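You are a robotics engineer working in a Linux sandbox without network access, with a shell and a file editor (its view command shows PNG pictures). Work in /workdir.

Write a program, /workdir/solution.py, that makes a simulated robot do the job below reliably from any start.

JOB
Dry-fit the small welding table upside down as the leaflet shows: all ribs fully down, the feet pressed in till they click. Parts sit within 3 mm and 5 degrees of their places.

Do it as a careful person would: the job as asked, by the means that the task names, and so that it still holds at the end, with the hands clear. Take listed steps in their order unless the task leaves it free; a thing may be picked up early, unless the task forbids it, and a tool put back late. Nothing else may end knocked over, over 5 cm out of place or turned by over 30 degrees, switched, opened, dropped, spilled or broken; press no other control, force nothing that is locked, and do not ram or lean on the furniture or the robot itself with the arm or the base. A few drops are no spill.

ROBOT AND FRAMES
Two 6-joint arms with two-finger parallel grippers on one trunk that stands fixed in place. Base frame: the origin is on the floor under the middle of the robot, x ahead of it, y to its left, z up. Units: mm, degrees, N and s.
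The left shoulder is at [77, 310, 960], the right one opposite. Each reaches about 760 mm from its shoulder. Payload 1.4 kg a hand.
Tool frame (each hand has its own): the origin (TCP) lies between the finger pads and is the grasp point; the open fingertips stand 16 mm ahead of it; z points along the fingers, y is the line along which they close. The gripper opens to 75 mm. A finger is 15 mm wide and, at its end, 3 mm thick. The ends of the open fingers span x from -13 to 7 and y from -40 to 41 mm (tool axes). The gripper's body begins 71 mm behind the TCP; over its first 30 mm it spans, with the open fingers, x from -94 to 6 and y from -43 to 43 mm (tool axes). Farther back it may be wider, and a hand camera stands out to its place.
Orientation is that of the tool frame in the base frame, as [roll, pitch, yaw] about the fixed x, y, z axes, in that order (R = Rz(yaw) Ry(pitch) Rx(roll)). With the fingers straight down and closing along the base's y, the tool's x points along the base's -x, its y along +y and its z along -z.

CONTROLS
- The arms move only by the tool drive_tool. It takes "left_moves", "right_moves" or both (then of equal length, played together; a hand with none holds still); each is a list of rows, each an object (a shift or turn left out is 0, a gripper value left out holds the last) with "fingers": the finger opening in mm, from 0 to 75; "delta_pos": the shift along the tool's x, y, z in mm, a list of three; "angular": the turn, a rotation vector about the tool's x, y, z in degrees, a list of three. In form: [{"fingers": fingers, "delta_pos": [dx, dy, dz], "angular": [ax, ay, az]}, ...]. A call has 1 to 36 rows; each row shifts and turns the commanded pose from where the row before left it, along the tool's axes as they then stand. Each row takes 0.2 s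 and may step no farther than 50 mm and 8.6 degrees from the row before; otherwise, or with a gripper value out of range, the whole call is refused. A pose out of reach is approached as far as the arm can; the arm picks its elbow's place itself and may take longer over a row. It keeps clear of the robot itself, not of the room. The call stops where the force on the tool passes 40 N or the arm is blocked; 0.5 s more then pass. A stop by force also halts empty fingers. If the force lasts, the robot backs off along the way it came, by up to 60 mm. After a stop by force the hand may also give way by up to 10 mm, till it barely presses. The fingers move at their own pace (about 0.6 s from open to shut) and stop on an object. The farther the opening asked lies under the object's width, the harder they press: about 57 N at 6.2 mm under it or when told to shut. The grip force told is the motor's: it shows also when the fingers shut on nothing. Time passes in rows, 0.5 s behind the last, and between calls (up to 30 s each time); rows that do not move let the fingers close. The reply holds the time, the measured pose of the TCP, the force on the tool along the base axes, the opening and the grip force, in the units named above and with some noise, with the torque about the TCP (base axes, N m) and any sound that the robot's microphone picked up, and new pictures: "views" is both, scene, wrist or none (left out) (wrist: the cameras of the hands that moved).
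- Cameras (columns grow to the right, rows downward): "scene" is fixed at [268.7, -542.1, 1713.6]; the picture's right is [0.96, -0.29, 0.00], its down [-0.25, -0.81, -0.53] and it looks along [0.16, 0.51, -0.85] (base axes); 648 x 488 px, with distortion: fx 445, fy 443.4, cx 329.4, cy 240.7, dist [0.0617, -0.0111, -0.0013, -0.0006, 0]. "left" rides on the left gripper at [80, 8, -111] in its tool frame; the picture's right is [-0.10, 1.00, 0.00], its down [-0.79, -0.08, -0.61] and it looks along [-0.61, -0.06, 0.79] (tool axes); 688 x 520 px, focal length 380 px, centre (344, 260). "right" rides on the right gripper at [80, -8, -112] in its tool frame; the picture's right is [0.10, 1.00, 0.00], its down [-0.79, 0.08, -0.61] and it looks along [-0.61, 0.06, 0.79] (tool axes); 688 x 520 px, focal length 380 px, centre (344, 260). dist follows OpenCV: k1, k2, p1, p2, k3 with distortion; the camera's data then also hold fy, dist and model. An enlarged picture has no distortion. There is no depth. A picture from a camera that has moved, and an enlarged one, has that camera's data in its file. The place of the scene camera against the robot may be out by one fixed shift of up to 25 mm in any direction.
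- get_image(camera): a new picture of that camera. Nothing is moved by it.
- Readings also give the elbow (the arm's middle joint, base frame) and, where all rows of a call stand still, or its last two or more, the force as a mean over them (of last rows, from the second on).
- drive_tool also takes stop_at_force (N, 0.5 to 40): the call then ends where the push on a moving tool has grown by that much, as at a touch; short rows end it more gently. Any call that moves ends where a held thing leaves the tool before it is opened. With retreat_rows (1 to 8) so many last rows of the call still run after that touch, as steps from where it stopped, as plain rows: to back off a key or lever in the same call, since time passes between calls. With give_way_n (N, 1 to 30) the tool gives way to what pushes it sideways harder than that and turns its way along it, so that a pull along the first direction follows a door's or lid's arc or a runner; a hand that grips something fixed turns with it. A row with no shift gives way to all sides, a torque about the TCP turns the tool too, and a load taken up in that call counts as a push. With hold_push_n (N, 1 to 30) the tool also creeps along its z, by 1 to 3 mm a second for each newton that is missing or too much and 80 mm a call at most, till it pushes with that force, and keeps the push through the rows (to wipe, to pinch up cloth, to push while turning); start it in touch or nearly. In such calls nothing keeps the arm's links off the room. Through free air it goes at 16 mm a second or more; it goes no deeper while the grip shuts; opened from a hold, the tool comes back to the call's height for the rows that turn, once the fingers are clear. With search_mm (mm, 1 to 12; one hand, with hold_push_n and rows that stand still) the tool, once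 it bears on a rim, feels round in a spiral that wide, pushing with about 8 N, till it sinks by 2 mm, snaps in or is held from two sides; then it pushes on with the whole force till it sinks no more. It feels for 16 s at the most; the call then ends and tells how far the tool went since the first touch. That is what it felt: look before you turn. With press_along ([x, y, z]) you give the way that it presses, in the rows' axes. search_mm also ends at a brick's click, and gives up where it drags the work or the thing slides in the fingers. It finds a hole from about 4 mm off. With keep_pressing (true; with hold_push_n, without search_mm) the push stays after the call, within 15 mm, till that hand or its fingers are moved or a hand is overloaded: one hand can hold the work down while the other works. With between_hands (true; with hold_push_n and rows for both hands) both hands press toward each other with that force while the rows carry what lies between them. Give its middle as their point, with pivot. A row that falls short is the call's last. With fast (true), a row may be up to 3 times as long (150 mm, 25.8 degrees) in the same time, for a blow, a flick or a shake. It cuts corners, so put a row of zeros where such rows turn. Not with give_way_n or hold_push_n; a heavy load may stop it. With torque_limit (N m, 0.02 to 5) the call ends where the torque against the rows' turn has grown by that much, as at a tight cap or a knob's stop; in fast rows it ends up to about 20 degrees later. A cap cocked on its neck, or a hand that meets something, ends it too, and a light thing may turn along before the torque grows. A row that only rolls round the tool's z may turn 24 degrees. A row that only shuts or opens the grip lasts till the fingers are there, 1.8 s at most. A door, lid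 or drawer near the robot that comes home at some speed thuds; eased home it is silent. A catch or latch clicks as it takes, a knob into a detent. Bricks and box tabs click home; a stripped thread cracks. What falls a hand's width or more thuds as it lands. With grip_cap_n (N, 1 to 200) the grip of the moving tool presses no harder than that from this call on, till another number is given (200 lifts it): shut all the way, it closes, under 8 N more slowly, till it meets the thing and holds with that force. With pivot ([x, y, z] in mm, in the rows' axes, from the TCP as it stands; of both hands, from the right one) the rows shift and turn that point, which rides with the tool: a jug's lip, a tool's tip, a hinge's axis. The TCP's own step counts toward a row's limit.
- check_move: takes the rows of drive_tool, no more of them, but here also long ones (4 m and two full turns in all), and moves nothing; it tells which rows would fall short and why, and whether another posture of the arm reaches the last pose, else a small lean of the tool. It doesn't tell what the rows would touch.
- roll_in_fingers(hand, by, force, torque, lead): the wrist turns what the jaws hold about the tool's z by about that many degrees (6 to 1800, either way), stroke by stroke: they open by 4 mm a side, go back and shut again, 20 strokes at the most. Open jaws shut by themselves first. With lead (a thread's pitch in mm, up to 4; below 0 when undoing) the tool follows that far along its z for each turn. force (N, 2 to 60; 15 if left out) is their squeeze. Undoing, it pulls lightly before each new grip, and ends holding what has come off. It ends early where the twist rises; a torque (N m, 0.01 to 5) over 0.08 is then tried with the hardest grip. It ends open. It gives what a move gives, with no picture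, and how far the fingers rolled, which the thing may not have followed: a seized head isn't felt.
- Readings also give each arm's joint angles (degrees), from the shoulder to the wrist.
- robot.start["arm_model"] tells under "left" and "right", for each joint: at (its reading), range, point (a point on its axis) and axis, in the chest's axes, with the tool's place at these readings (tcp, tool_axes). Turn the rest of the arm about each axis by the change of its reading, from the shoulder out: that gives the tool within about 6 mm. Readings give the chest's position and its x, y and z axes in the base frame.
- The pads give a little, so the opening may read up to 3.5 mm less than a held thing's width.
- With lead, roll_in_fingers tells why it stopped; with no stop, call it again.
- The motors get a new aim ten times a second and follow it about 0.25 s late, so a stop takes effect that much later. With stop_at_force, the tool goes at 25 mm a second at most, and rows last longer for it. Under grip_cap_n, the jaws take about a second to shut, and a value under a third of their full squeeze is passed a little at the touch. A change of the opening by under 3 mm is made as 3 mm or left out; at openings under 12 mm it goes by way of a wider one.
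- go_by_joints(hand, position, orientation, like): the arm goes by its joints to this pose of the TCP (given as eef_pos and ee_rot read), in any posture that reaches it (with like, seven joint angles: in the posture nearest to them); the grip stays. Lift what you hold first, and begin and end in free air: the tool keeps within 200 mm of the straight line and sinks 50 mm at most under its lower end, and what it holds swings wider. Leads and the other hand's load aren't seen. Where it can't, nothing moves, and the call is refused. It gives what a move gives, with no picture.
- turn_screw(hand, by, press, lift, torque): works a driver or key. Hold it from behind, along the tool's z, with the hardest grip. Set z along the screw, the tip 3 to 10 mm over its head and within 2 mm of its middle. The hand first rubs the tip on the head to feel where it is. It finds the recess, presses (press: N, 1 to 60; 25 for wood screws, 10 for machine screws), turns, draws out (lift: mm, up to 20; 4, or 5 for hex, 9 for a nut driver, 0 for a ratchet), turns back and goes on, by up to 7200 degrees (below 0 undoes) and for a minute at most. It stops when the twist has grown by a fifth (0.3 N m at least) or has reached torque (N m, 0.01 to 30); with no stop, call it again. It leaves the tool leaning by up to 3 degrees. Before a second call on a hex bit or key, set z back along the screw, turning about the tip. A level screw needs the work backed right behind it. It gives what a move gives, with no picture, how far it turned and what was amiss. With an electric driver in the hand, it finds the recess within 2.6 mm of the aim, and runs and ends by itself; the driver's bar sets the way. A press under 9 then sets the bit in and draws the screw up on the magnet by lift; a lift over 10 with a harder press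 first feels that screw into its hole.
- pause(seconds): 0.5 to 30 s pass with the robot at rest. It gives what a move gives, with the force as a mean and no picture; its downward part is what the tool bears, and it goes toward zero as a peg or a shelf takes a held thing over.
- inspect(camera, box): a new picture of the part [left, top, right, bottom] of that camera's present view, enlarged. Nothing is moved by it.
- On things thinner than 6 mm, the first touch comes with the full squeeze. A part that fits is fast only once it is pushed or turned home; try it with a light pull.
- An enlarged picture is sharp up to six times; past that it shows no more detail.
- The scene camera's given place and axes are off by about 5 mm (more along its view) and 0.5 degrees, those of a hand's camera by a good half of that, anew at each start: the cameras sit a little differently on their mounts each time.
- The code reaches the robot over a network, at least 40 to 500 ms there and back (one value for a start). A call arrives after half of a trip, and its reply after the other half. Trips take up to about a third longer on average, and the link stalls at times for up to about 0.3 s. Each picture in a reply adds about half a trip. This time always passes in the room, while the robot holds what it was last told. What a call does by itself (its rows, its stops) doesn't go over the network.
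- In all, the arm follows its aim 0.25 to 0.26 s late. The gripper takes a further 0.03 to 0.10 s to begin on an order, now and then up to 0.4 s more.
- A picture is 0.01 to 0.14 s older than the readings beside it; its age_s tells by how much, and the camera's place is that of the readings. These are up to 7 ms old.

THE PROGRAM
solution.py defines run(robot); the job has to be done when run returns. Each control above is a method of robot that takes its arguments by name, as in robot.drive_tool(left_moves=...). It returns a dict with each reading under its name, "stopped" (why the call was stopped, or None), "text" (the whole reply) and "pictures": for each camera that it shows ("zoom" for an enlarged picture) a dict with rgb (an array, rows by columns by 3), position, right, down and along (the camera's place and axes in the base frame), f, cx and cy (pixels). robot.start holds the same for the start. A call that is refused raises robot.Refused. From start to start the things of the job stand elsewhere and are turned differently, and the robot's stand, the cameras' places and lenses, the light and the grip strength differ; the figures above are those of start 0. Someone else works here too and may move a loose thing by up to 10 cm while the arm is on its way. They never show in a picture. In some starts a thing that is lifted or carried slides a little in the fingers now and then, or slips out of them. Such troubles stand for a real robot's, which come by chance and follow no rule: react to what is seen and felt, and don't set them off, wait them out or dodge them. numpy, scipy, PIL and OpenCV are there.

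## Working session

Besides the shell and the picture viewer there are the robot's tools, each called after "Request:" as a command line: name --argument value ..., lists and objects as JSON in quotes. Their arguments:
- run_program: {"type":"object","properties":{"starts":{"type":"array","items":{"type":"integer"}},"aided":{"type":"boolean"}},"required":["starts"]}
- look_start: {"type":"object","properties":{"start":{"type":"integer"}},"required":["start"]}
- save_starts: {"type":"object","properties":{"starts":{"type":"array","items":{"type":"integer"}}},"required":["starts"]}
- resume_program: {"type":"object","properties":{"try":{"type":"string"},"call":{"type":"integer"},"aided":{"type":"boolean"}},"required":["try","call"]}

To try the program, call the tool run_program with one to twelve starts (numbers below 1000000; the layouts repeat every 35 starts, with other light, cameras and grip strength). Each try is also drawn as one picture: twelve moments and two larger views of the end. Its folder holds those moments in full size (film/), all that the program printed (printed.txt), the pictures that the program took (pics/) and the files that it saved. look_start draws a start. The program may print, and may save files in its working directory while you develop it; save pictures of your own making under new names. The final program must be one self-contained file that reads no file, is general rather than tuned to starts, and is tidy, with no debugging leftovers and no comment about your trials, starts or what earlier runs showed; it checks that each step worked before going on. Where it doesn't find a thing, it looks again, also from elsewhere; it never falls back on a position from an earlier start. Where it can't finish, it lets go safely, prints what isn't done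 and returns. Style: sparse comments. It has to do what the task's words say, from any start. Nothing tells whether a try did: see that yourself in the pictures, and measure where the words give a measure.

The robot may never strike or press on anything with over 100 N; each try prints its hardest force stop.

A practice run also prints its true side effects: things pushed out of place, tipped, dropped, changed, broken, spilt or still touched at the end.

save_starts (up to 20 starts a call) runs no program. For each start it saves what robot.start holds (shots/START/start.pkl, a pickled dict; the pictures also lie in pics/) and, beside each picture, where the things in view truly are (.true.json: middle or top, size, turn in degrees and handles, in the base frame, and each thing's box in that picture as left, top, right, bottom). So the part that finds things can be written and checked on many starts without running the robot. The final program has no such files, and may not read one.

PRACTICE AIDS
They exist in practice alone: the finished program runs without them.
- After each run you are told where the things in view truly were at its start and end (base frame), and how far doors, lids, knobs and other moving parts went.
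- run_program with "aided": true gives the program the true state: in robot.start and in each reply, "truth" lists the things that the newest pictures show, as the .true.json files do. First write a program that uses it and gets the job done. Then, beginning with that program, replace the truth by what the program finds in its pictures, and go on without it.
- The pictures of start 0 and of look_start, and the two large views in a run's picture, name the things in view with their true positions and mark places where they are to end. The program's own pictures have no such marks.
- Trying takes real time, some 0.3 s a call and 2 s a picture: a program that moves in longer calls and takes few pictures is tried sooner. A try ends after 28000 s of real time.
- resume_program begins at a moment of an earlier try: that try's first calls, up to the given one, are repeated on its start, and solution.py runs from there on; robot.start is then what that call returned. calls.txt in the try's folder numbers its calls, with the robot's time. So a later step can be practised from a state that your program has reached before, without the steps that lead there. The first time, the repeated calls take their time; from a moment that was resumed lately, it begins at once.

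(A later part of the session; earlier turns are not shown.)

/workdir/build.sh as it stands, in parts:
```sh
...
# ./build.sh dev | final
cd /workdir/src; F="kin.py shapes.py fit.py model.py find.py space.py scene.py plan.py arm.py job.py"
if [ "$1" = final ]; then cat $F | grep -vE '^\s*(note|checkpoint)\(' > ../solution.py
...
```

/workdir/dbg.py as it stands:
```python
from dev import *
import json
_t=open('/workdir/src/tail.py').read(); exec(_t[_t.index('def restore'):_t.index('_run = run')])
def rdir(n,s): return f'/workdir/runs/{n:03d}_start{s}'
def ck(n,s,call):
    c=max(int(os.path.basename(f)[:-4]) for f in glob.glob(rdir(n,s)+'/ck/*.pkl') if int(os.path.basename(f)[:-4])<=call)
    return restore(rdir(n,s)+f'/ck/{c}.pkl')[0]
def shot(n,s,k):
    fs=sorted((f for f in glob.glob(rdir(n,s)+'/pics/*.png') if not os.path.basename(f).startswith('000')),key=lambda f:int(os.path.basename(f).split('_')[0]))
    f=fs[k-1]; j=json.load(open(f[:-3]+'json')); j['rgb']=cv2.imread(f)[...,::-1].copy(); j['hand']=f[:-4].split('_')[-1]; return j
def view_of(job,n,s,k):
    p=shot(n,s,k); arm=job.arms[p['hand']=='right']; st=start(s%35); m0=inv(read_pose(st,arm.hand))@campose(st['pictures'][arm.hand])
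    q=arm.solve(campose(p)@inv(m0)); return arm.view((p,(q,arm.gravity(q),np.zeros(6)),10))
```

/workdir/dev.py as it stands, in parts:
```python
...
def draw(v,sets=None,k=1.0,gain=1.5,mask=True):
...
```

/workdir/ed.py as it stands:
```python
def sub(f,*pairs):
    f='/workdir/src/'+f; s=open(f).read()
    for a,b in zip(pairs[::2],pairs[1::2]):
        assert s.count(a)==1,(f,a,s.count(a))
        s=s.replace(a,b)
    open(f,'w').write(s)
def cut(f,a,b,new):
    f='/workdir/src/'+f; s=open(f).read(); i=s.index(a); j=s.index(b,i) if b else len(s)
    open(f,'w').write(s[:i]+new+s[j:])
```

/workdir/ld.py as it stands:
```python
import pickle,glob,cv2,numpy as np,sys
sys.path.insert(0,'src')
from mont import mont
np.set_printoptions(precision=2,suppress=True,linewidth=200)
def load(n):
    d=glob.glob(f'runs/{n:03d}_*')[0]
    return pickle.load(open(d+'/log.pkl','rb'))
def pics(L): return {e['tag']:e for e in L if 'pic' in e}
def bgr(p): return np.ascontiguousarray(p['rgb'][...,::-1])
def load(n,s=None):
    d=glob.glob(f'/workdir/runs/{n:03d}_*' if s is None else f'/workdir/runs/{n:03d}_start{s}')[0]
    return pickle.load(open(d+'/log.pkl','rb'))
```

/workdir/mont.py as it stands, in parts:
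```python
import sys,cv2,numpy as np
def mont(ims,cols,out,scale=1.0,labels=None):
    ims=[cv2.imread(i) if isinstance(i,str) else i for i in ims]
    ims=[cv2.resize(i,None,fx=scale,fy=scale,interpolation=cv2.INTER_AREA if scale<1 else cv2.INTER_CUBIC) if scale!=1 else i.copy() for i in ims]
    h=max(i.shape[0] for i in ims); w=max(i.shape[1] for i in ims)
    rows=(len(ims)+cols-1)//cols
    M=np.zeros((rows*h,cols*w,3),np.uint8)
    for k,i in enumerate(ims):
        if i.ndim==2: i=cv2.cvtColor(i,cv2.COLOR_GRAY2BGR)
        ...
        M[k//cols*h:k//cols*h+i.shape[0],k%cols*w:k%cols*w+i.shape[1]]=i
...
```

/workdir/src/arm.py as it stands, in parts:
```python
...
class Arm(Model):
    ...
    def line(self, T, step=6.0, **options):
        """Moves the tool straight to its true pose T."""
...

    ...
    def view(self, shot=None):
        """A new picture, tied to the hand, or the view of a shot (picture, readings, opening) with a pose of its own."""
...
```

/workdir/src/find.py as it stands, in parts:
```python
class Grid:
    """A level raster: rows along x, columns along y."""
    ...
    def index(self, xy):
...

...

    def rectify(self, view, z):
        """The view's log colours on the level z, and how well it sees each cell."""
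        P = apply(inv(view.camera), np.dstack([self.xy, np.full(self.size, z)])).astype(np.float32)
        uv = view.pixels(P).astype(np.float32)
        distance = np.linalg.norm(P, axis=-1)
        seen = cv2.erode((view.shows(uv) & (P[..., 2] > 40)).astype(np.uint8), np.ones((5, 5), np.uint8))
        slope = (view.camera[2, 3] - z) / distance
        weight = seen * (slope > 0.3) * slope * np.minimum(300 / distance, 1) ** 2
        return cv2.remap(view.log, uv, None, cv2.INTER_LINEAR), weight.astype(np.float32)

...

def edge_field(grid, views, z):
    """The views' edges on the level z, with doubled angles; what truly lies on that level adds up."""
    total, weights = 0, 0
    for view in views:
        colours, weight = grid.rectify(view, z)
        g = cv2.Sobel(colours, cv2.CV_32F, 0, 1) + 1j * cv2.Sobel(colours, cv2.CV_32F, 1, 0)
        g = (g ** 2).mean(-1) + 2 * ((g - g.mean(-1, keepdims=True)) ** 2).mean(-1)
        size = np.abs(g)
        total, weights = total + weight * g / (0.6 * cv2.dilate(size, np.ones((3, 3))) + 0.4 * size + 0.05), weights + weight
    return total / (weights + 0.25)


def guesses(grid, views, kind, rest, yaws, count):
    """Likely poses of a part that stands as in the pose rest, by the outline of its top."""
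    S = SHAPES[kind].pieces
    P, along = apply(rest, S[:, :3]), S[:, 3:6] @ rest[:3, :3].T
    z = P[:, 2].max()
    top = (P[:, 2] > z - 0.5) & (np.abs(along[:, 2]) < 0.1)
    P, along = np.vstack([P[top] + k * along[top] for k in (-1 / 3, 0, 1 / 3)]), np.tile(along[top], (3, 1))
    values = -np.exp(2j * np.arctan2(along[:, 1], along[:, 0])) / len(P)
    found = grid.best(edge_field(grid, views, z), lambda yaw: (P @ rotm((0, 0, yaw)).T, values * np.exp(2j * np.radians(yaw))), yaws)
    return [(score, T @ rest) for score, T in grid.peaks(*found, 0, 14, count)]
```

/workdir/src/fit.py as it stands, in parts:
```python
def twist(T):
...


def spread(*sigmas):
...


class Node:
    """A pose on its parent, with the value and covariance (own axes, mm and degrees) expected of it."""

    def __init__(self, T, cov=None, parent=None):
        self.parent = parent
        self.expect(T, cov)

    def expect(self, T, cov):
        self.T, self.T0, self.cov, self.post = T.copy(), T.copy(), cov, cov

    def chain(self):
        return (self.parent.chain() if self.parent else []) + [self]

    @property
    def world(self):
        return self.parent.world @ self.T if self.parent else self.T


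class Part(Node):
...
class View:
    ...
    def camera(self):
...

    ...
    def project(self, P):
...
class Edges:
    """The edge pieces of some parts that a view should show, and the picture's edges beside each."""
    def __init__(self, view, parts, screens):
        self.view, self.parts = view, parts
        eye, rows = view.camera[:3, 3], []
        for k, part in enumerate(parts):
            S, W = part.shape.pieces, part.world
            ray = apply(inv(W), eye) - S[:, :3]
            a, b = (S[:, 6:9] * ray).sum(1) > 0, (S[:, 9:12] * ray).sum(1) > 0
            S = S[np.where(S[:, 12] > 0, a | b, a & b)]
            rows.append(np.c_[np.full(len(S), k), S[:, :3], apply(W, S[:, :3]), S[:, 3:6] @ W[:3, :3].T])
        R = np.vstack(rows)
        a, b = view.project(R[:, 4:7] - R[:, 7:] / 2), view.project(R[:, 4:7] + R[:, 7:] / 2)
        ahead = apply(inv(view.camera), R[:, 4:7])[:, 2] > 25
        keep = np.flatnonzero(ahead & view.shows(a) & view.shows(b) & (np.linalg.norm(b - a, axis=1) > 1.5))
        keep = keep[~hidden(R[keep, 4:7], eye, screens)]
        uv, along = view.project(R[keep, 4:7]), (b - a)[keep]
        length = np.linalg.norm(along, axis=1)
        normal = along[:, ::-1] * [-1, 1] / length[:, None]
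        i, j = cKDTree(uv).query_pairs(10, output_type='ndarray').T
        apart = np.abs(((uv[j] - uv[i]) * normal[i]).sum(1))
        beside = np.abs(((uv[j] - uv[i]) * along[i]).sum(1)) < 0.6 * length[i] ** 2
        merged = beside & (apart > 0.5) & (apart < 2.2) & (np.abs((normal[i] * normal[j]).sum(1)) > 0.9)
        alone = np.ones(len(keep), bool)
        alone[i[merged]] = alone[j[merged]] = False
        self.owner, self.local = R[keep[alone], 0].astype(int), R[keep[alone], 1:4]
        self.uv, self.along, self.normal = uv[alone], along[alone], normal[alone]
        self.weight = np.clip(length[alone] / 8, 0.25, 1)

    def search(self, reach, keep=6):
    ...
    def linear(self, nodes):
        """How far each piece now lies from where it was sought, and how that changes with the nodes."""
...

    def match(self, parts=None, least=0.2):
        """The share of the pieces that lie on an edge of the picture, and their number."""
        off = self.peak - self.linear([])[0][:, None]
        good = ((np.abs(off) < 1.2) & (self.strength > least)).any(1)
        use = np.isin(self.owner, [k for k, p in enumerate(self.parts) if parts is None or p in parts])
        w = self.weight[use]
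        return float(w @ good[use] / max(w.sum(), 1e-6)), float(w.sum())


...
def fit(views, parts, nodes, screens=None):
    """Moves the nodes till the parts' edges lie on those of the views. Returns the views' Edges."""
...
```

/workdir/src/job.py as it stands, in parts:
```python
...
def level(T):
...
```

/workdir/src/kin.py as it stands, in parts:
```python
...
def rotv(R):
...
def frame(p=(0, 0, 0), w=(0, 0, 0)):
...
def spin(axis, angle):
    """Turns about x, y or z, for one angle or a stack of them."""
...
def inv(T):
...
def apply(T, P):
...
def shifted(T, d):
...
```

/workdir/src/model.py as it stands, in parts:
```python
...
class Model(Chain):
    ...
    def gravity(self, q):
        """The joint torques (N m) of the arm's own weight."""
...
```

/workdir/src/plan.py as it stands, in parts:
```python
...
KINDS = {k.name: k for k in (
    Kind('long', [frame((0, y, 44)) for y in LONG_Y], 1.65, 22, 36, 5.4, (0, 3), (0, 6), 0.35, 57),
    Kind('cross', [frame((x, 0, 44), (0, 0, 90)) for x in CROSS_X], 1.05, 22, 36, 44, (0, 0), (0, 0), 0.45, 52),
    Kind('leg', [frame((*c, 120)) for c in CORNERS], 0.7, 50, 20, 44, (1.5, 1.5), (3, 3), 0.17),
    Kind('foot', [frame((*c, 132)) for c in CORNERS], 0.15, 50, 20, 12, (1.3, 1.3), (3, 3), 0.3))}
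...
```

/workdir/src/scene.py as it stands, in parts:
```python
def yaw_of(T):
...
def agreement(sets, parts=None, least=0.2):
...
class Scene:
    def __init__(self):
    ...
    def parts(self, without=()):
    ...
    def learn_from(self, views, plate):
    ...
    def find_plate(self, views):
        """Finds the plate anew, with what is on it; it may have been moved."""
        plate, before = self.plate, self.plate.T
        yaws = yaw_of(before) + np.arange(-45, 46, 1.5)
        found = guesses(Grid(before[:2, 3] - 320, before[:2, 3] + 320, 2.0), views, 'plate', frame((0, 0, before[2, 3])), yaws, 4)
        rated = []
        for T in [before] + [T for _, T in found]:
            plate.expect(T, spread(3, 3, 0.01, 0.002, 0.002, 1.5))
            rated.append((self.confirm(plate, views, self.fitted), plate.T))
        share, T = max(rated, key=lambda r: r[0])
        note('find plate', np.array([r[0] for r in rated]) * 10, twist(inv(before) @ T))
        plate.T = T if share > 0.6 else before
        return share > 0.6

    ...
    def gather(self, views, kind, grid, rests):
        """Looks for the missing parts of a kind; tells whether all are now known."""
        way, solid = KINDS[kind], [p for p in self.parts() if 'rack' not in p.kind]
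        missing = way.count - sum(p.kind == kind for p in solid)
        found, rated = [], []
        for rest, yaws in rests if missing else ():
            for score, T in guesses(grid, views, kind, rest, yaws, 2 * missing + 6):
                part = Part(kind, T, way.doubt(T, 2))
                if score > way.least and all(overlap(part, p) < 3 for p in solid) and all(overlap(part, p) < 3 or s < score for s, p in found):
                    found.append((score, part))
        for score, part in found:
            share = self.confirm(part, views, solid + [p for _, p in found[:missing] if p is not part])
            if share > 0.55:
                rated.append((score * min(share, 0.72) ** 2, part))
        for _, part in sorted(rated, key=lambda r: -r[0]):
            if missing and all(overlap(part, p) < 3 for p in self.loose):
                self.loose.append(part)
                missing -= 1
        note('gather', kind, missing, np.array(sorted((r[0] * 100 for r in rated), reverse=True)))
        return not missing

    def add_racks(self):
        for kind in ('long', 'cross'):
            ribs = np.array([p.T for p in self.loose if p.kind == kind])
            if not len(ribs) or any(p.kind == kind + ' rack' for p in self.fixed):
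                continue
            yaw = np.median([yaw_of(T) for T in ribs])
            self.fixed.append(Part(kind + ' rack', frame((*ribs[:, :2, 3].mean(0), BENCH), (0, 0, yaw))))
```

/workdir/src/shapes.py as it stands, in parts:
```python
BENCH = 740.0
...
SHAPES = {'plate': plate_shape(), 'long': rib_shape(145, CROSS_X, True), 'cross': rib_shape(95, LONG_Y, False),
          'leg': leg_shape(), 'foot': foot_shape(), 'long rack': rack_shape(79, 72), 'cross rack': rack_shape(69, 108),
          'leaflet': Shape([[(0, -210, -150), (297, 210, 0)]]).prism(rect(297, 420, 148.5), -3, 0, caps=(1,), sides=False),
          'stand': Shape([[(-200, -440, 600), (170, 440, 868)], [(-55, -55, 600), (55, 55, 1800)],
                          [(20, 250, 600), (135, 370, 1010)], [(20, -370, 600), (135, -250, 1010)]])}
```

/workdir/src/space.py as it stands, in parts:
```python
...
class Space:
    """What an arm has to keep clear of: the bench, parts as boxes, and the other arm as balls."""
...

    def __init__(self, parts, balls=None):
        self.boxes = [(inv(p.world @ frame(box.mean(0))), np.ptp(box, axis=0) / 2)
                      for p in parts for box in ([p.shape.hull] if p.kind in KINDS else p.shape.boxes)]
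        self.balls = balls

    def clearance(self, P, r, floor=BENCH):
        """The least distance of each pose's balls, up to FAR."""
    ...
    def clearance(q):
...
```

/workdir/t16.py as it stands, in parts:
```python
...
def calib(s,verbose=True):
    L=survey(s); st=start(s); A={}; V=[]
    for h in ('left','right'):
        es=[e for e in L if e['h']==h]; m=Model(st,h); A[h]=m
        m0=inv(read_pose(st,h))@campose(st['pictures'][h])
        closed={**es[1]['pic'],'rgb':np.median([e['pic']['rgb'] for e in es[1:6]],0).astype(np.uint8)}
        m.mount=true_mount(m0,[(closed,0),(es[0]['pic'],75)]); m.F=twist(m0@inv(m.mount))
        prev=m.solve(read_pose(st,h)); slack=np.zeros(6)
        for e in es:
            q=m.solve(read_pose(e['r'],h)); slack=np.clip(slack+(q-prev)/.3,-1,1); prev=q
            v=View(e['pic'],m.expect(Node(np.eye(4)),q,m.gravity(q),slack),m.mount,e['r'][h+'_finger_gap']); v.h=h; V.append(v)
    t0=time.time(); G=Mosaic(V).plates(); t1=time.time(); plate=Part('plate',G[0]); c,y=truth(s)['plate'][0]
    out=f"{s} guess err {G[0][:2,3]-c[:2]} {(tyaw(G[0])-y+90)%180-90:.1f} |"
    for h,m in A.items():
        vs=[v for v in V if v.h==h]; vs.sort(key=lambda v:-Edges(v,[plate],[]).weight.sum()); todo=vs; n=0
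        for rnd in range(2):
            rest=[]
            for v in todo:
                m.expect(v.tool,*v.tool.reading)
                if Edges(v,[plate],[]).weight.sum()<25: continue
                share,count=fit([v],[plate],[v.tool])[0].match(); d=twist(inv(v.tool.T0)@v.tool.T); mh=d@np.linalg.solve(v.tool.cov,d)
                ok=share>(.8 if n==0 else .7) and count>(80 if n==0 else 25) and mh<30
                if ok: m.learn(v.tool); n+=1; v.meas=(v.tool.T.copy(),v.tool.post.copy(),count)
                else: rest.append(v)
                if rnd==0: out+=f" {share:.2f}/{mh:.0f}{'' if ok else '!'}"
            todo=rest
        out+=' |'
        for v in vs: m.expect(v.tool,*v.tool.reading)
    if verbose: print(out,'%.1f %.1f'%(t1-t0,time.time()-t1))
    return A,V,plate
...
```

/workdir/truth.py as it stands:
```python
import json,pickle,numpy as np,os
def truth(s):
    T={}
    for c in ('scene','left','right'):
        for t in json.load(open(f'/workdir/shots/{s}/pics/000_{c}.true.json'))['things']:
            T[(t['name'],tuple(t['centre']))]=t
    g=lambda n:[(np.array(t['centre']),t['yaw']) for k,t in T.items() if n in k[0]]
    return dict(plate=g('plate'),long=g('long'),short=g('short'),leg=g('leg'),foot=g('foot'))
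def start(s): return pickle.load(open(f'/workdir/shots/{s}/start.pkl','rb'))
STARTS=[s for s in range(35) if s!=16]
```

```bash
cd /workdir && cat >> dbg.py <<'E'
import pickle
def views_of(job,n,s,ks):
    E={e['pic']:e for e in pickle.load(open(rdir(n,s)+'/events.pkl','rb'))}; out=[]
    fs=sorted((f for f in glob.glob(rdir(n,s)+'/pics/*.png') if not os.path.basename(f).startswith('000')),key=lambda f:int(os.path.basename(f).split('_')[0]))
    first=min(E)
    for k in ks:
        e=E[k]; f=fs[k-first]; j=json.load(open(f[:-3]+'json')); j['rgb']=cv2.imread(f)[...,::-1].copy()
        arm=job.arms[e['hand']=='right']; v=arm.view((j,(e['q'],arm.gravity(e['q'])-e['effort'],e['slack']),e['gap'])); v.number=k; out.append(v)
    return out
def drops(n,s):
    for l in open(rdir(n,s)+'/log.txt'):
        w=l.split()
        if w[2:3]==['DROP']: yield int(w[0]),w[3],range(int(w[4]),int(w[5])+1)
E
cat dev.py | head -40; python - <<'E'
from dbg import *
from mont import mont
ims=[]
for n,s,idx in ((29,17,(3,4,6,8)),(29,21,(2,3,5)),(29,25,(4,6,7)),(28,3,(1,)),(28,7,(0,))):
    D=list(drops(n,s))
    for i in idx:
        c,k,ks=D[i]; job=ck(n,s,c); v=views_of(job,n,s,[ks[2]])[0]; ims.append(cv2.convertScaleAbs(v.rgb[...,::-1].copy(),alpha=1.3))
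mont(ims,4,'v/m.png',0.5,list(range(20)))
E
```

```text
import os
os.environ['OMP_NUM_THREADS']='1'; os.environ['OPENBLAS_NUM_THREADS']='1'
from ld import *
from truth import *
import time
for _f in [x for x in ('kin','shapes','fit','model','find','space','scene','plan','arm','job') if os.path.exists(f'/workdir/src/{x}.py')]: exec(compile(open(f'/workdir/src/{_f}.py').read(),_f,'exec'))
def campose(p):
    C=np.eye(4); C[:3,:3]=rotm(rotv(np.c_[p['right'],p['down'],p['along']])); C[:3,3]=p['position']; return C
def draw(v,sets=None,k=1.0,gain=1.5,mask=True):
    im=cv2.convertScaleAbs(np.ascontiguousarray(v.rgb[...,::-1]),alpha=gain)
    if mask: 
        cs,_=cv2.findContours((~v.clear).astype(np.uint8),cv2.RETR_LIST,cv2.CHAIN_APPROX_SIMPLE); cv2.drawContours(im,cs,-1,(255,128,0),1)
    if k!=1: im=cv2.resize(im,None,fx=k,fy=k,interpolation=cv2.INTER_CUBIC)
    for e in sets or []:
        if e.view is not v or not len(e.uv): continue
        t=e.linear([])[0]; good=((np.abs(e.peak-t[:,None])<1.2)&(e.strength>.2)).any(1)
        for uv,a,n,tt,g in zip(e.uv,e.along,e.normal,t,good):
            p=(uv+n*tt+.5)*k-.5
            cv2.line(im,tuple(np.round((p-a*k*.25)*16).astype(int)),tuple(np.round((p+a*k*.25)*16).astype(int)),(0,255,0) if g else (0,0,255),1,cv2.LINE_AA,4)
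    return im
def mkview(e,cov=None,tool=None):
    T=read_pose(e['r'],e['h']); 
    return View(e['pic'],tool or Node(T,spread(6,6,6,2.5,2.5,2.5) if cov is None else cov),inv(T)@campose(e['pic']),e['r'][e['h']+'_finger_gap'])
def resid(sets,kind,key,minpx=1.0,within=3.5):
    D={}
    for e in sets:
        if not len(e.uv): continue
        e.search(9,4); t=e.linear([])[0]; off=e.peak-t[:,None]; like=e.strength*np.exp(-.5*(off/within)**2); k=like.argmax(1); off=off[np.arange(len(k)),k]
        for i in range(len(k)):
            p=e.parts[e.owner[i]]
            if p.kind!=kind or like[i,k[i]]<.3: continue
            S=p.shape.pieces; row=S[np.abs(S[:,:3]-e.local[i]).sum(1).argmin()]
            for n in (row[6:9],row[9:12]):
                kk=key(row[:3],n)
                if kk is None: continue
                a=e.view.project(apply(p.world,[row[:3],row[:3]+n*.1])); g=(a[1]-a[0])@e.normal[i]*10
                if abs(g)>minpx: D.setdefault(kk,[]).append(off[i]/g)
    for k in sorted(D):
        if len(D[k])>2: print(k,'%.2f sd %.2f n %d'%(np.median(D[k]),np.std(D[k]),len(D[k])),end=' | ')
    print()
```

View /workdir/v/m.png

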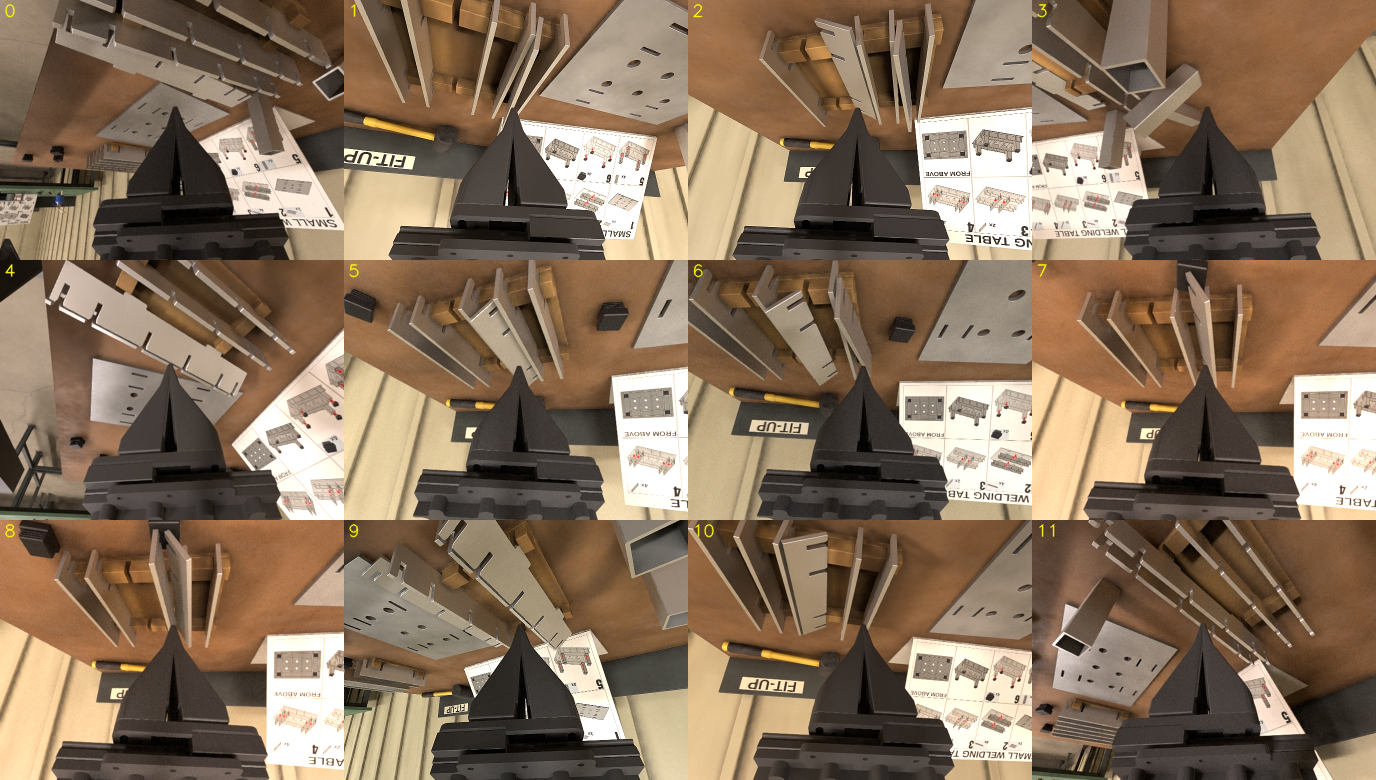

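```bash
cd /workdir && cat > e6.py <<'E'
from ed import *
sub('find.py', "return cv2.remap(view.log, uv, None, cv2.INTER_LINEAR), weight.astype(np.float32)", "return cv2.remap(view.log if image is None else image, uv, None, cv2.INTER_LINEAR), weight.astype(np.float32)",
"def rectify(self, view, z):", "def rectify(self, view, z, image=None):",
'''def edge_field(grid, views, z):
    """The views' edges on the level z, with doubled angles; what truly lies on that level adds up."""
    total, weights = 0, 0
    for view in views:
        colours, weight = grid.rectify(view, z)
''', '''def unexplained(view, parts):
    """The view's log colours, and as a fourth channel where no edge of these parts lies."""
    edges, mask = Edges(view, parts, parts), np.ones(view.clear.shape, np.float32)
    for uv, along in zip(edges.uv, edges.along):
        cv2.line(mask, (uv - along / 2).round().astype(int), (uv + along / 2).round().astype(int), 0, 6)
    return np.dstack([view.log, mask])


def edge_field(grid, views, images, z):
    """The edges on the level z in the views' images, with doubled angles; what truly lies on that level adds up."""
    total, weights = 0, 0
    for view, image in zip(views, images):
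        colours, weight = grid.rectify(view, z, image)
        colours, new = colours[..., :3].copy(), colours[..., 3]
''', "total + weight * g /", "total + new * weight * g /",
"edge_field(grid, views, z), lambda", "edge_field(grid, views, [unexplained(v, known) for v in views], z), lambda",
"def guesses(grid, views, kind, rest, yaws, count):", "def guesses(grid, views, known, kind, rest, yaws, count):")
sub('fit.py', "        eye, rows = view.camera[:3, 3], []", "        eye, rows = view.camera[:3, 3], [np.zeros((0, 10))]")
sub('scene.py', "2.0), views, 'plate'", "2.0), views, [], 'plate'", "guesses(grid, views, kind,", "guesses(grid, views, [], kind,")
open('src/find.py','a').write('''

def tumbled(views, known, kind, near, count):
    """Likely poses of a part that may lie any way up near the pose near: random ones that climb the unexplained edges."""
    shape, rng = SHAPES[kind], np.random.default_rng(0)
    middle, half = shape.hull.mean(0), np.ptp(shape.hull, axis=0) / 2
    centre, length = apply(near, middle), half.max()
    lengthwise = frame(w=(0, 90 * (kind == 'leg'), 0)) @ frame(-middle)
    grid, rise = Grid(centre[:2] - 160 - length, centre[:2] + 160 + length, 2.0), 3.0
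    images = [unexplained(view, known) for view in views]
    sharp = np.array([edge_field(grid, views, images, BENCH + z) for z in np.arange(0, 110, rise)], np.complex64)
    S = shape.pieces[shape.pieces[:, 12] > 0]
    S = S[np.searchsorted(np.cumsum(np.linalg.norm(S[:, 3:6], axis=1)), np.linspace(1, np.linalg.norm(S[:, 3:6], axis=1).sum() - 1, 90))]
    P, along, n1, n2 = apply(lengthwise, S[:, :3]), *(S[:, i:i + 3] @ lengthwise[:3, :3].T for i in (3, 6, 9))
    along /= np.linalg.norm(along, axis=1, keepdims=True)
    P, along, n1, n2 = (a.astype(np.float32).T for a in (P, along, n1, n2))

    def turns(X):
        return (spin(2, X[:, 3]) @ spin(1, X[:, 4]) @ spin(0, X[:, 5])).astype(np.float32)

    def score(X, field):
        R = turns(X)
        x, y, z = (R[:, i, :3] @ P + X[:, i, None].astype(np.float32) for i in range(3))
        cell = [((z - BENCH) / rise + 0.5).astype(np.int32), *(((a - b) / grid.step + 0.5).astype(np.int32) for a, b in zip((x, y), grid.low))]
        edge = field.ravel()[np.ravel_multi_index(cell, field.shape, 'clip')] * (R[:, 0, :3] @ along - 1j * (R[:, 1, :3] @ along)) ** 2
        facing = np.maximum(R[:, 2, :3] @ n1, R[:, 2, :3] @ n2) > 0.15
        return -(edge.real * facing).mean(1) - np.maximum(BENCH - 2 - z.min(1), 0) / 100

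    def drawn(n):
        X = rng.normal(size=(n, 6)) * (45, 45, 1, 1, 1, 1) + (*centre[:2], 0, 0, 0, 0)
        X[:, 3] = yaw_of(near @ inv(lengthwise)) + X[:, 3] * rng.choice((6, 20, 180) if length > 90 else (180,), n)
        X[:, 4] *= rng.choice((0, 0, 4, 20), n)
        X[:, 5] = rng.choice(range(0, 360, 90), n) + X[:, 5] * rng.choice((0, 40), n)
        X[:, 2] = BENCH - (turns(X)[:, 2, :3] @ P).min(1) + rng.uniform(0, 55, n) * (rng.random(n) < 0.7)
        return X

    soft = np.array([cv2.GaussianBlur(level.view(np.float32).reshape(*grid.size, 2), (0, 0), 1.3) for level in sharp]).view(np.complex64)[..., 0]
    X = np.vstack([X[np.argsort(-score(X, soft))[:100]] for X in (drawn(20000) for _ in range(20))])
    stride = np.array([3, 3, 4, 200 / length, 200 / length, 12])
    for field, scale, keep in ((soft, 1.0, 800), (soft, 0.6, 300), (sharp, 0.35, 300)):
        best = score(X, field)
        for _ in range(40):
            Y = X + rng.normal(size=X.shape) * stride * scale * (rng.random(X.shape) < 0.6)
            Y[:, :3] += turns(X)[:, :3, 0] * rng.normal(size=(len(X), 1)) * scale * length / 8 * (rng.random((len(X), 1)) < 0.3)
            new = score(Y, field)
            X, best = np.where((new > best)[:, None], Y, X), np.maximum(new, best)
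        order = np.argsort(-best)[:keep]
        X, best = X[order], best[order]
    found, outlines = [], []
    for value, T in zip(best, shifted(turns(X).astype(float), X[:, :3])):
        outline = apply(T, P.T)
        if len(found) < count and all(cdist(outline, other).min(1).mean() > length / 40 + 4 for other in outlines):
            found.append((value, frame(T[:3, 3], rotv(T)) @ lengthwise))
            outlines.append(outline)
    return found
''')
E
python e6.py; cat > t41.py <<'E'
from dbg import *
from mont import mont
import sys
ims=[];lab=[]
for n,s,idx in eval(sys.argv[1]):
    D=list(drops(n,s))
    for i in idx:
        c,k,ks=D[i]; job=ck(n,s,c); vs=views_of(job,n,s,ks); sc=job.scene; t=time.time()
        known=[p for p in sc.parts() if len(p.shape.pieces)]
        F=tumbled(vs,known,k,sc.missing[-1].T,8); t1=time.time()-t; out=[]
        for val,T in F:
            p=Part(k,T,spread(3,3,3,4,2,2) if k in('long','cross') else spread(3,3,3,3,3,3) if k=='leg' else spread(2,2,2,6,6,6))
            sets=fit(vs,[p],[p],sc.parts()+[p]); out.append((agreement(sets),agreement(sets,least=.65)[0],val,p,sets))
        print(n,s,i,k,'%.1f %.1f'%(t1,time.time()-t-t1),' '.join('%.0f:%.0f/%.0f/%d'%(o[2]*100,o[0][0]*100,o[1]*100,o[0][1]) for o in out))
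        o=max(out,key=lambda o:o[0][0]*o[2]); e=max(o[4],key=lambda e:e.weight.sum()); ims.append(draw(e.view,o[4],gain=1.3,mask=False)[:330,60:630]); lab.append(f'{s} {i} {k} {out.index(o)}')
mont(ims,3,'v/m.png',0.8,lab)
E
python t41.py "((29,17,(2,3,4,6,8)),(29,21,(2,3,5)),(29,25,(2,4)),(28,3,(1,)),(28,7,(0,)))"
```

```text
29 17 2 leg 4.0 0.7 10:39/8/284 10:48/23/313 10:53/22/211 9:35/12/158 9:44/7/264 9:35/10/338 9:39/7/335 9:38/18/437
29 17 3 long 5.7 0.8 26:65/62/755 21:67/63/756 17:64/58/810 16:55/50/640 15:63/58/732 14:41/27/592 14:41/29/630 14:46/29/704
29 17 4 cross 4.3 0.7 18:63/56/453 17:90/88/549 17:69/65/531 16:79/73/445 15:75/71/523 15:90/89/549 15:49/36/656 15:54/44/525
29 17 6 cross 4.5 0.7 22:51/44/491 19:58/47/544 18:58/56/605 18:52/42/529 18:55/49/491 17:97/93/444 16:50/41/463 16:52/41/516
29 17 8 leg 3.6 0.6 19:68/63/297 17:64/60/306 16:70/63/281 15:45/27/306 15:49/30/318 15:40/23/299 15:70/66/275 15:39/25/280
29 21 2 long 5.4 0.8 13:39/25/696 12:39/36/843 12:44/36/627 12:48/40/550 12:40/28/573 12:40/32/562 12:40/28/534 12:40/32/476
29 21 3 cross 4.3 0.7 16:55/40/610 16:55/30/710 16:53/37/661 15:60/55/301 15:51/32/654 15:56/36/580 14:57/36/622 14:56/37/347
29 21 5 cross 4.2 0.6 18:63/54/555 17:61/50/446 17:59/47/611 17:64/55/557 17:66/60/538 16:49/30/581 16:59/46/421 15:55/39/569
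29 25 2 leg 3.6 0.5 34:91/88/123 32:76/71/145 31:61/51/230 30:72/65/169 30:75/66/149 30:68/56/190 30:73/64/159 30:90/84/143
29 25 4 cross 4.1 0.7 18:84/80/644 16:55/39/408 15:51/41/561 14:53/39/752 14:48/34/698 14:61/54/691 14:84/80/643 13:54/42/507
28 3 1 cross 4.5 0.7 22:44/36/433 21:77/76/381 20:50/41/475 18:79/78/381 17:52/49/449 16:40/35/390 16:77/76/388 16:38/29/350
28 7 0 long 5.8 1.0 17:84/80/898 17:68/55/840 17:85/81/895 17:62/45/735 16:54/34/742 16:52/38/840 16:62/49/836 16:85/81/899
```

View /workdir/v/m.png

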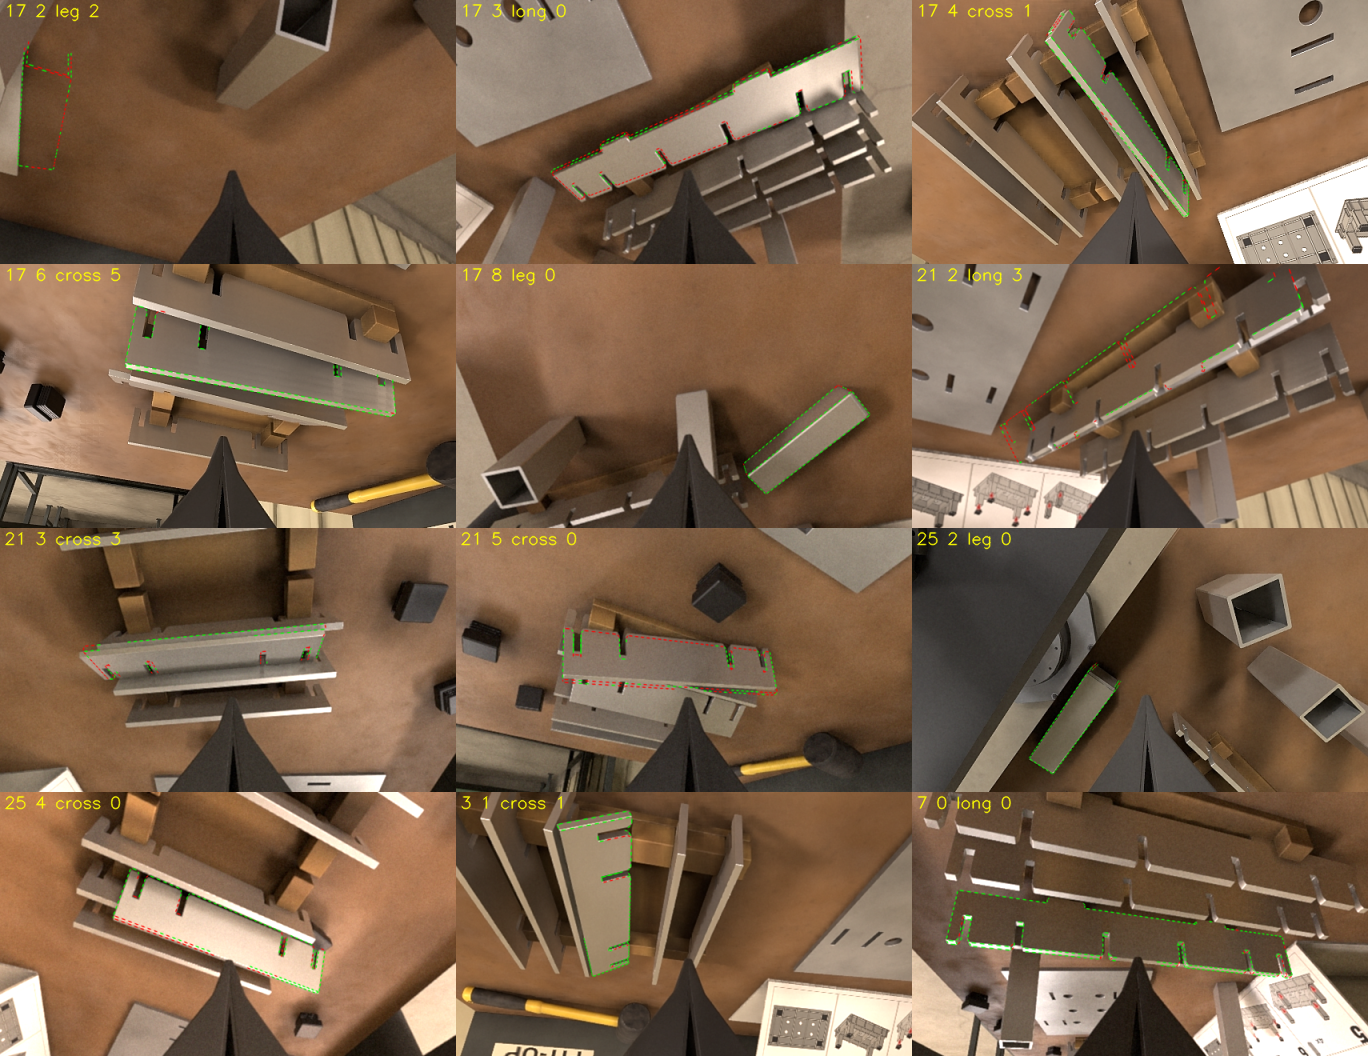

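```bash
cd /workdir && cat > e6.py <<'E'
from ed import *
sub('find.py', """    S = shape.pieces[shape.pieces[:, 12] > 0]
""", """    cells = np.array([np.dstack([grid.xy, np.full(grid.size, BENCH + z)]) for z in np.arange(0, 110, rise)])
    solid = Space(known, exact=True).clearance(cells.reshape(-1, 1, 3), np.zeros(1), 0) < -0.5
    S = shape.pieces[shape.pieces[:, 12] > 0]
""", """        edge = field.ravel()[np.ravel_multi_index(cell, field.shape, 'clip')] * (""", """        cell = np.ravel_multi_index(cell, field.shape, 'clip')
        edge = field.ravel()[cell] * (""", "return -(edge.real * facing).mean(1) -", "return -(edge.real * facing + 0.5 * solid[cell]).mean(1) -")
sub('space.py', "def __init__(self, parts, balls=None):", "def __init__(self, parts, balls=None, exact=False):", "if p.kind in KINDS else", "if p.kind in KINDS and not exact else")
sub('scene.py', "    def add_racks(self):", '''    def seek(self, views, lost):
        """Looks for a part near where it last was, any way up; gives the best pose's share of borne-out edges."""
        known, shape, rng = self.parts(), lost.shape, np.random.default_rng(0)
        fresh = [unexplained(view, known)[..., 3] for view in views]
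        middle, size = frame(shape.hull.mean(0)), np.ptp(shape.hull, axis=0)
        swing = np.array([np.degrees(5 / np.delete(size, i).max()) for i in range(3)])
        space = Space([p for p in known if p.kind != 'leaflet'], exact=True)

        def rated(T):
            part = Part(lost.kind, T, pivoting(middle, spread(2.5, 2.5, 2.5, *swing)))
            sets = fit(views, [part], [part], known + [part])
            gain = 0
            for edges, new in zip(sets, fresh):
                good = edges.found()
                gain += edges.weight @ np.where(good, new[tuple(edges.uv[:, ::-1].astype(int).T)], -1.5)
            sunk = -space.clearance(apply(part.T, shape.pieces[None, :, :3]), np.zeros(len(shape.pieces)))[0]
            return gain - 1e4 * (sunk > 2.2), agreement(sets)[0], part

        starts = [T for _, T in tumbled(views, known, lost.kind, lost.T, 40)]
        grid = Grid(lost.T[:2, 3] - 256, lost.T[:2, 3] + 256, 2.0)
        starts += [T for rest, yaws in KINDS[lost.kind].rests for _, T in guesses(grid, views, known, lost.kind, rest, yaws, 4)]
        found = [rated(T) for T in starts]
        flips = [frame(w=90 * n * axis) for axis in np.eye(3) for n in ((1, 2, 3) if lost.kind == 'foot' else (2,))]
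        for _ in range(3):
            found.sort(key=lambda f: -f[0])
            note('seek', np.array([f[0] for f in found[:8]]), found[0][1])
            for _, _, part in found[:3]:
                moves = flips + [frame(rng.normal(size=3) * 4, rng.normal(size=3) * swing * 2) for _ in range(6)]
                found += [rated(part.T @ middle @ move @ inv(middle)) for move in moves]
        return max(found, key=lambda f: f[0])

    def add_racks(self):''')
sub('fit.py', '''        off = self.peak - self.linear([])[0][:, None]
        good = ((np.abs(off) < 1.2) & (self.strength > least)).any(1)
''', '''        good = self.found(least)
''', '''    def match(self, parts''', '''    def found(self, least=0.2):
        return ((np.abs(self.peak - self.linear([])[0][:, None]) < 1.2) & (self.strength > least)).any(1)

    def match(self, parts''', '''class Node:''', '''def pivoting(middle, cov):
    """The covariance of a pose whose turns go about a point other than its origin."""
    A = np.eye(6)
    A[:3, 3:] = np.radians(np.cross(np.eye(3), middle[:3, 3]))
    return A @ cov @ A.T


class Node:''')
E
python e6.py; cat > t41.py <<'E'
from dbg import *
from mont import mont
import sys
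def note(*a): pass
ims=[];lab=[]
for n,s,idx in eval(sys.argv[1]):
    D=list(drops(n,s))
    for i in idx:
        c,k,ks=D[i]; job=ck(n,s,c); vs=views_of(job,n,s,ks); sc=job.scene; t=time.time()
        sc.learn_from(vs,sc.plate)
        g,sh,p=sc.seek(vs,sc.missing[-1]); sets=[Edges(v,[p],sc.parts()+[p]) for v in vs]; [e.search(6,4) for e in sets]
        print(n,s,i,k,'%.0fs gain %.0f share %.2f count %.0f'%(time.time()-t,g,sh,agreement(sets)[1]),apply(p.T,p.shape.hull.mean(0)).round(),'tilt %.0f'%np.degrees(np.arccos(p.T[2,2])))
        e=max(sets,key=lambda e:e.weight.sum()); ims.append(draw(e.view,sets,gain=1.3,mask=False)[:330,60:630]); lab.append(f'{s} {i} {k}')
mont(ims,3,sys.argv[2],0.8,lab)
E
python - <<'E'
from dbg import *
m=frame((3,-2,-22)); w=np.array([1.,2,-1.5]); A=np.eye(6); A[:3,3:]=np.radians(np.cross(np.eye(3),m[:3,3]))
print(twist(m@frame(w=w)@inv(m)), A@np.r_[0,0,0,w])
E
python t41.py "((29,17,(2,3,8)),(29,21,(2,3,5)))" v/m.png & python t41.py "((29,17,(1,5,9)),(29,25,(0,1,5)))" v/m2.png; wait; python mont.py v/m.png 1 1 v/m.png v/m2.png
```

```text
[ 0.82 -0.32  0.12  1.    2.   -1.5 ] [ 0.82 -0.31  0.14  1.    2.   -1.5 ]
29 17 1 foot 18s gain 91 share 0.76 count 225 [ 363. -449.  754.] tilt 91
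29 17 5 foot 16s gain 116 share 0.82 count 183 [ 316. -400.  752.] tilt 1
29 17 9 foot 14s gain 84 share 0.76 count 217 [ 295. -534.  755.] tilt 78
29 25 0 foot 16s gain 68 share 0.72 count 232 [ 226. -487.  755.] tilt 71
29 25 1 foot 17s gain 65 share 0.78 count 159 [ 367. -295.  753.] tilt 5
29 25 5 foot 14s gain 63 share 0.73 count 196 [ 357. -444.  753.] tilt 178
29 17 2 leg 19s gain -22 share 0.56 count 199 [744. 264. 809.] tilt 8
29 17 3 long 26s gain 125 share 0.70 count 751 [385. 143. 769.] tilt 91
29 17 8 leg 15s gain 76 share 0.71 count 283 [571. 298. 756.] tilt 90
29 21 2 long 26s gain -223 share 0.50 count 541 [442.  92. 778.] tilt 158
29 21 3 cross 19s gain 22 share 0.64 count 160 [ 324. -278.  766.] tilt 44
29 21 5 cross 18s gain 325 share 0.91 count 529 [ 553. -261.  778.] tilt 10
```

View /workdir/v/m.png

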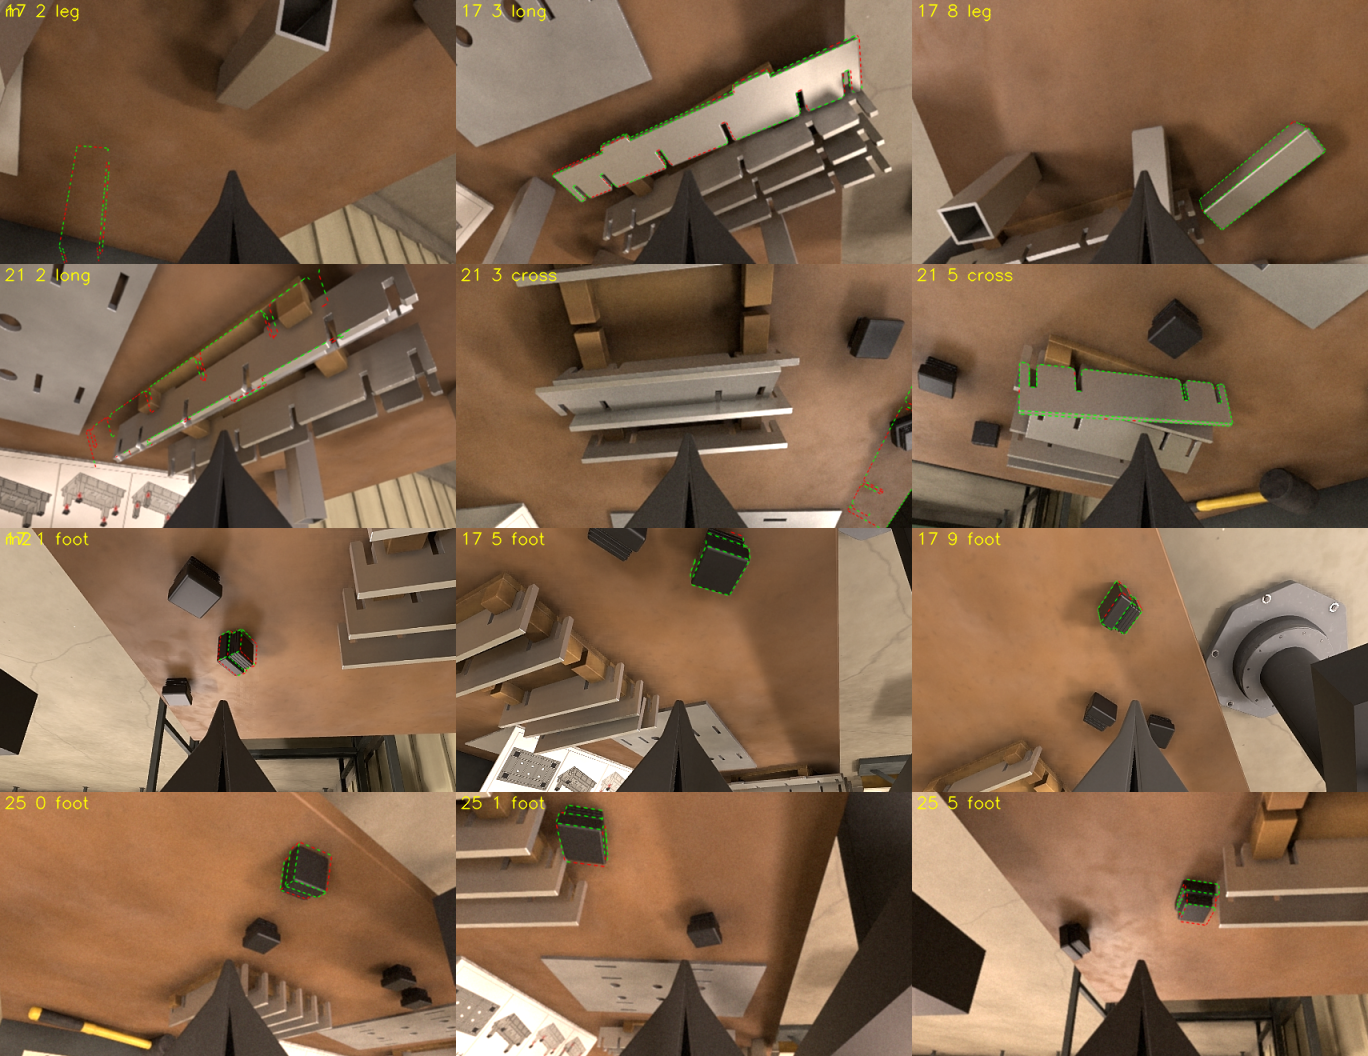

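```bash
cd /workdir && cat > t42.py <<'E'
from dbg import *
from mont import mont
ims=[]
for n,s,i,c0 in ((29,17,1,(363,-449,754)),(29,17,9,(295,-534,755)),(29,25,5,(357,-444,753)),(29,17,5,(316,-400,752))):
    c,k,ks=list(drops(n,s))[i]; job=ck(n,s,c); vs=views_of(job,n,s,ks)
    for v in vs:
        uv=v.project(np.array(c0,float)); 
        im=cv2.getRectSubPix(v.rgb[...,::-1].copy(),(76,76),tuple(map(float,uv))); im=(255*np.clip(im/140.,0,1)**0.7).astype(np.uint8)
        ims.append(cv2.resize(im,None,fx=3,fy=3,interpolation=cv2.INTER_CUBIC))
mont(ims,6,'v/m.png')
E
python t42.py
```

```text
(no output)
```

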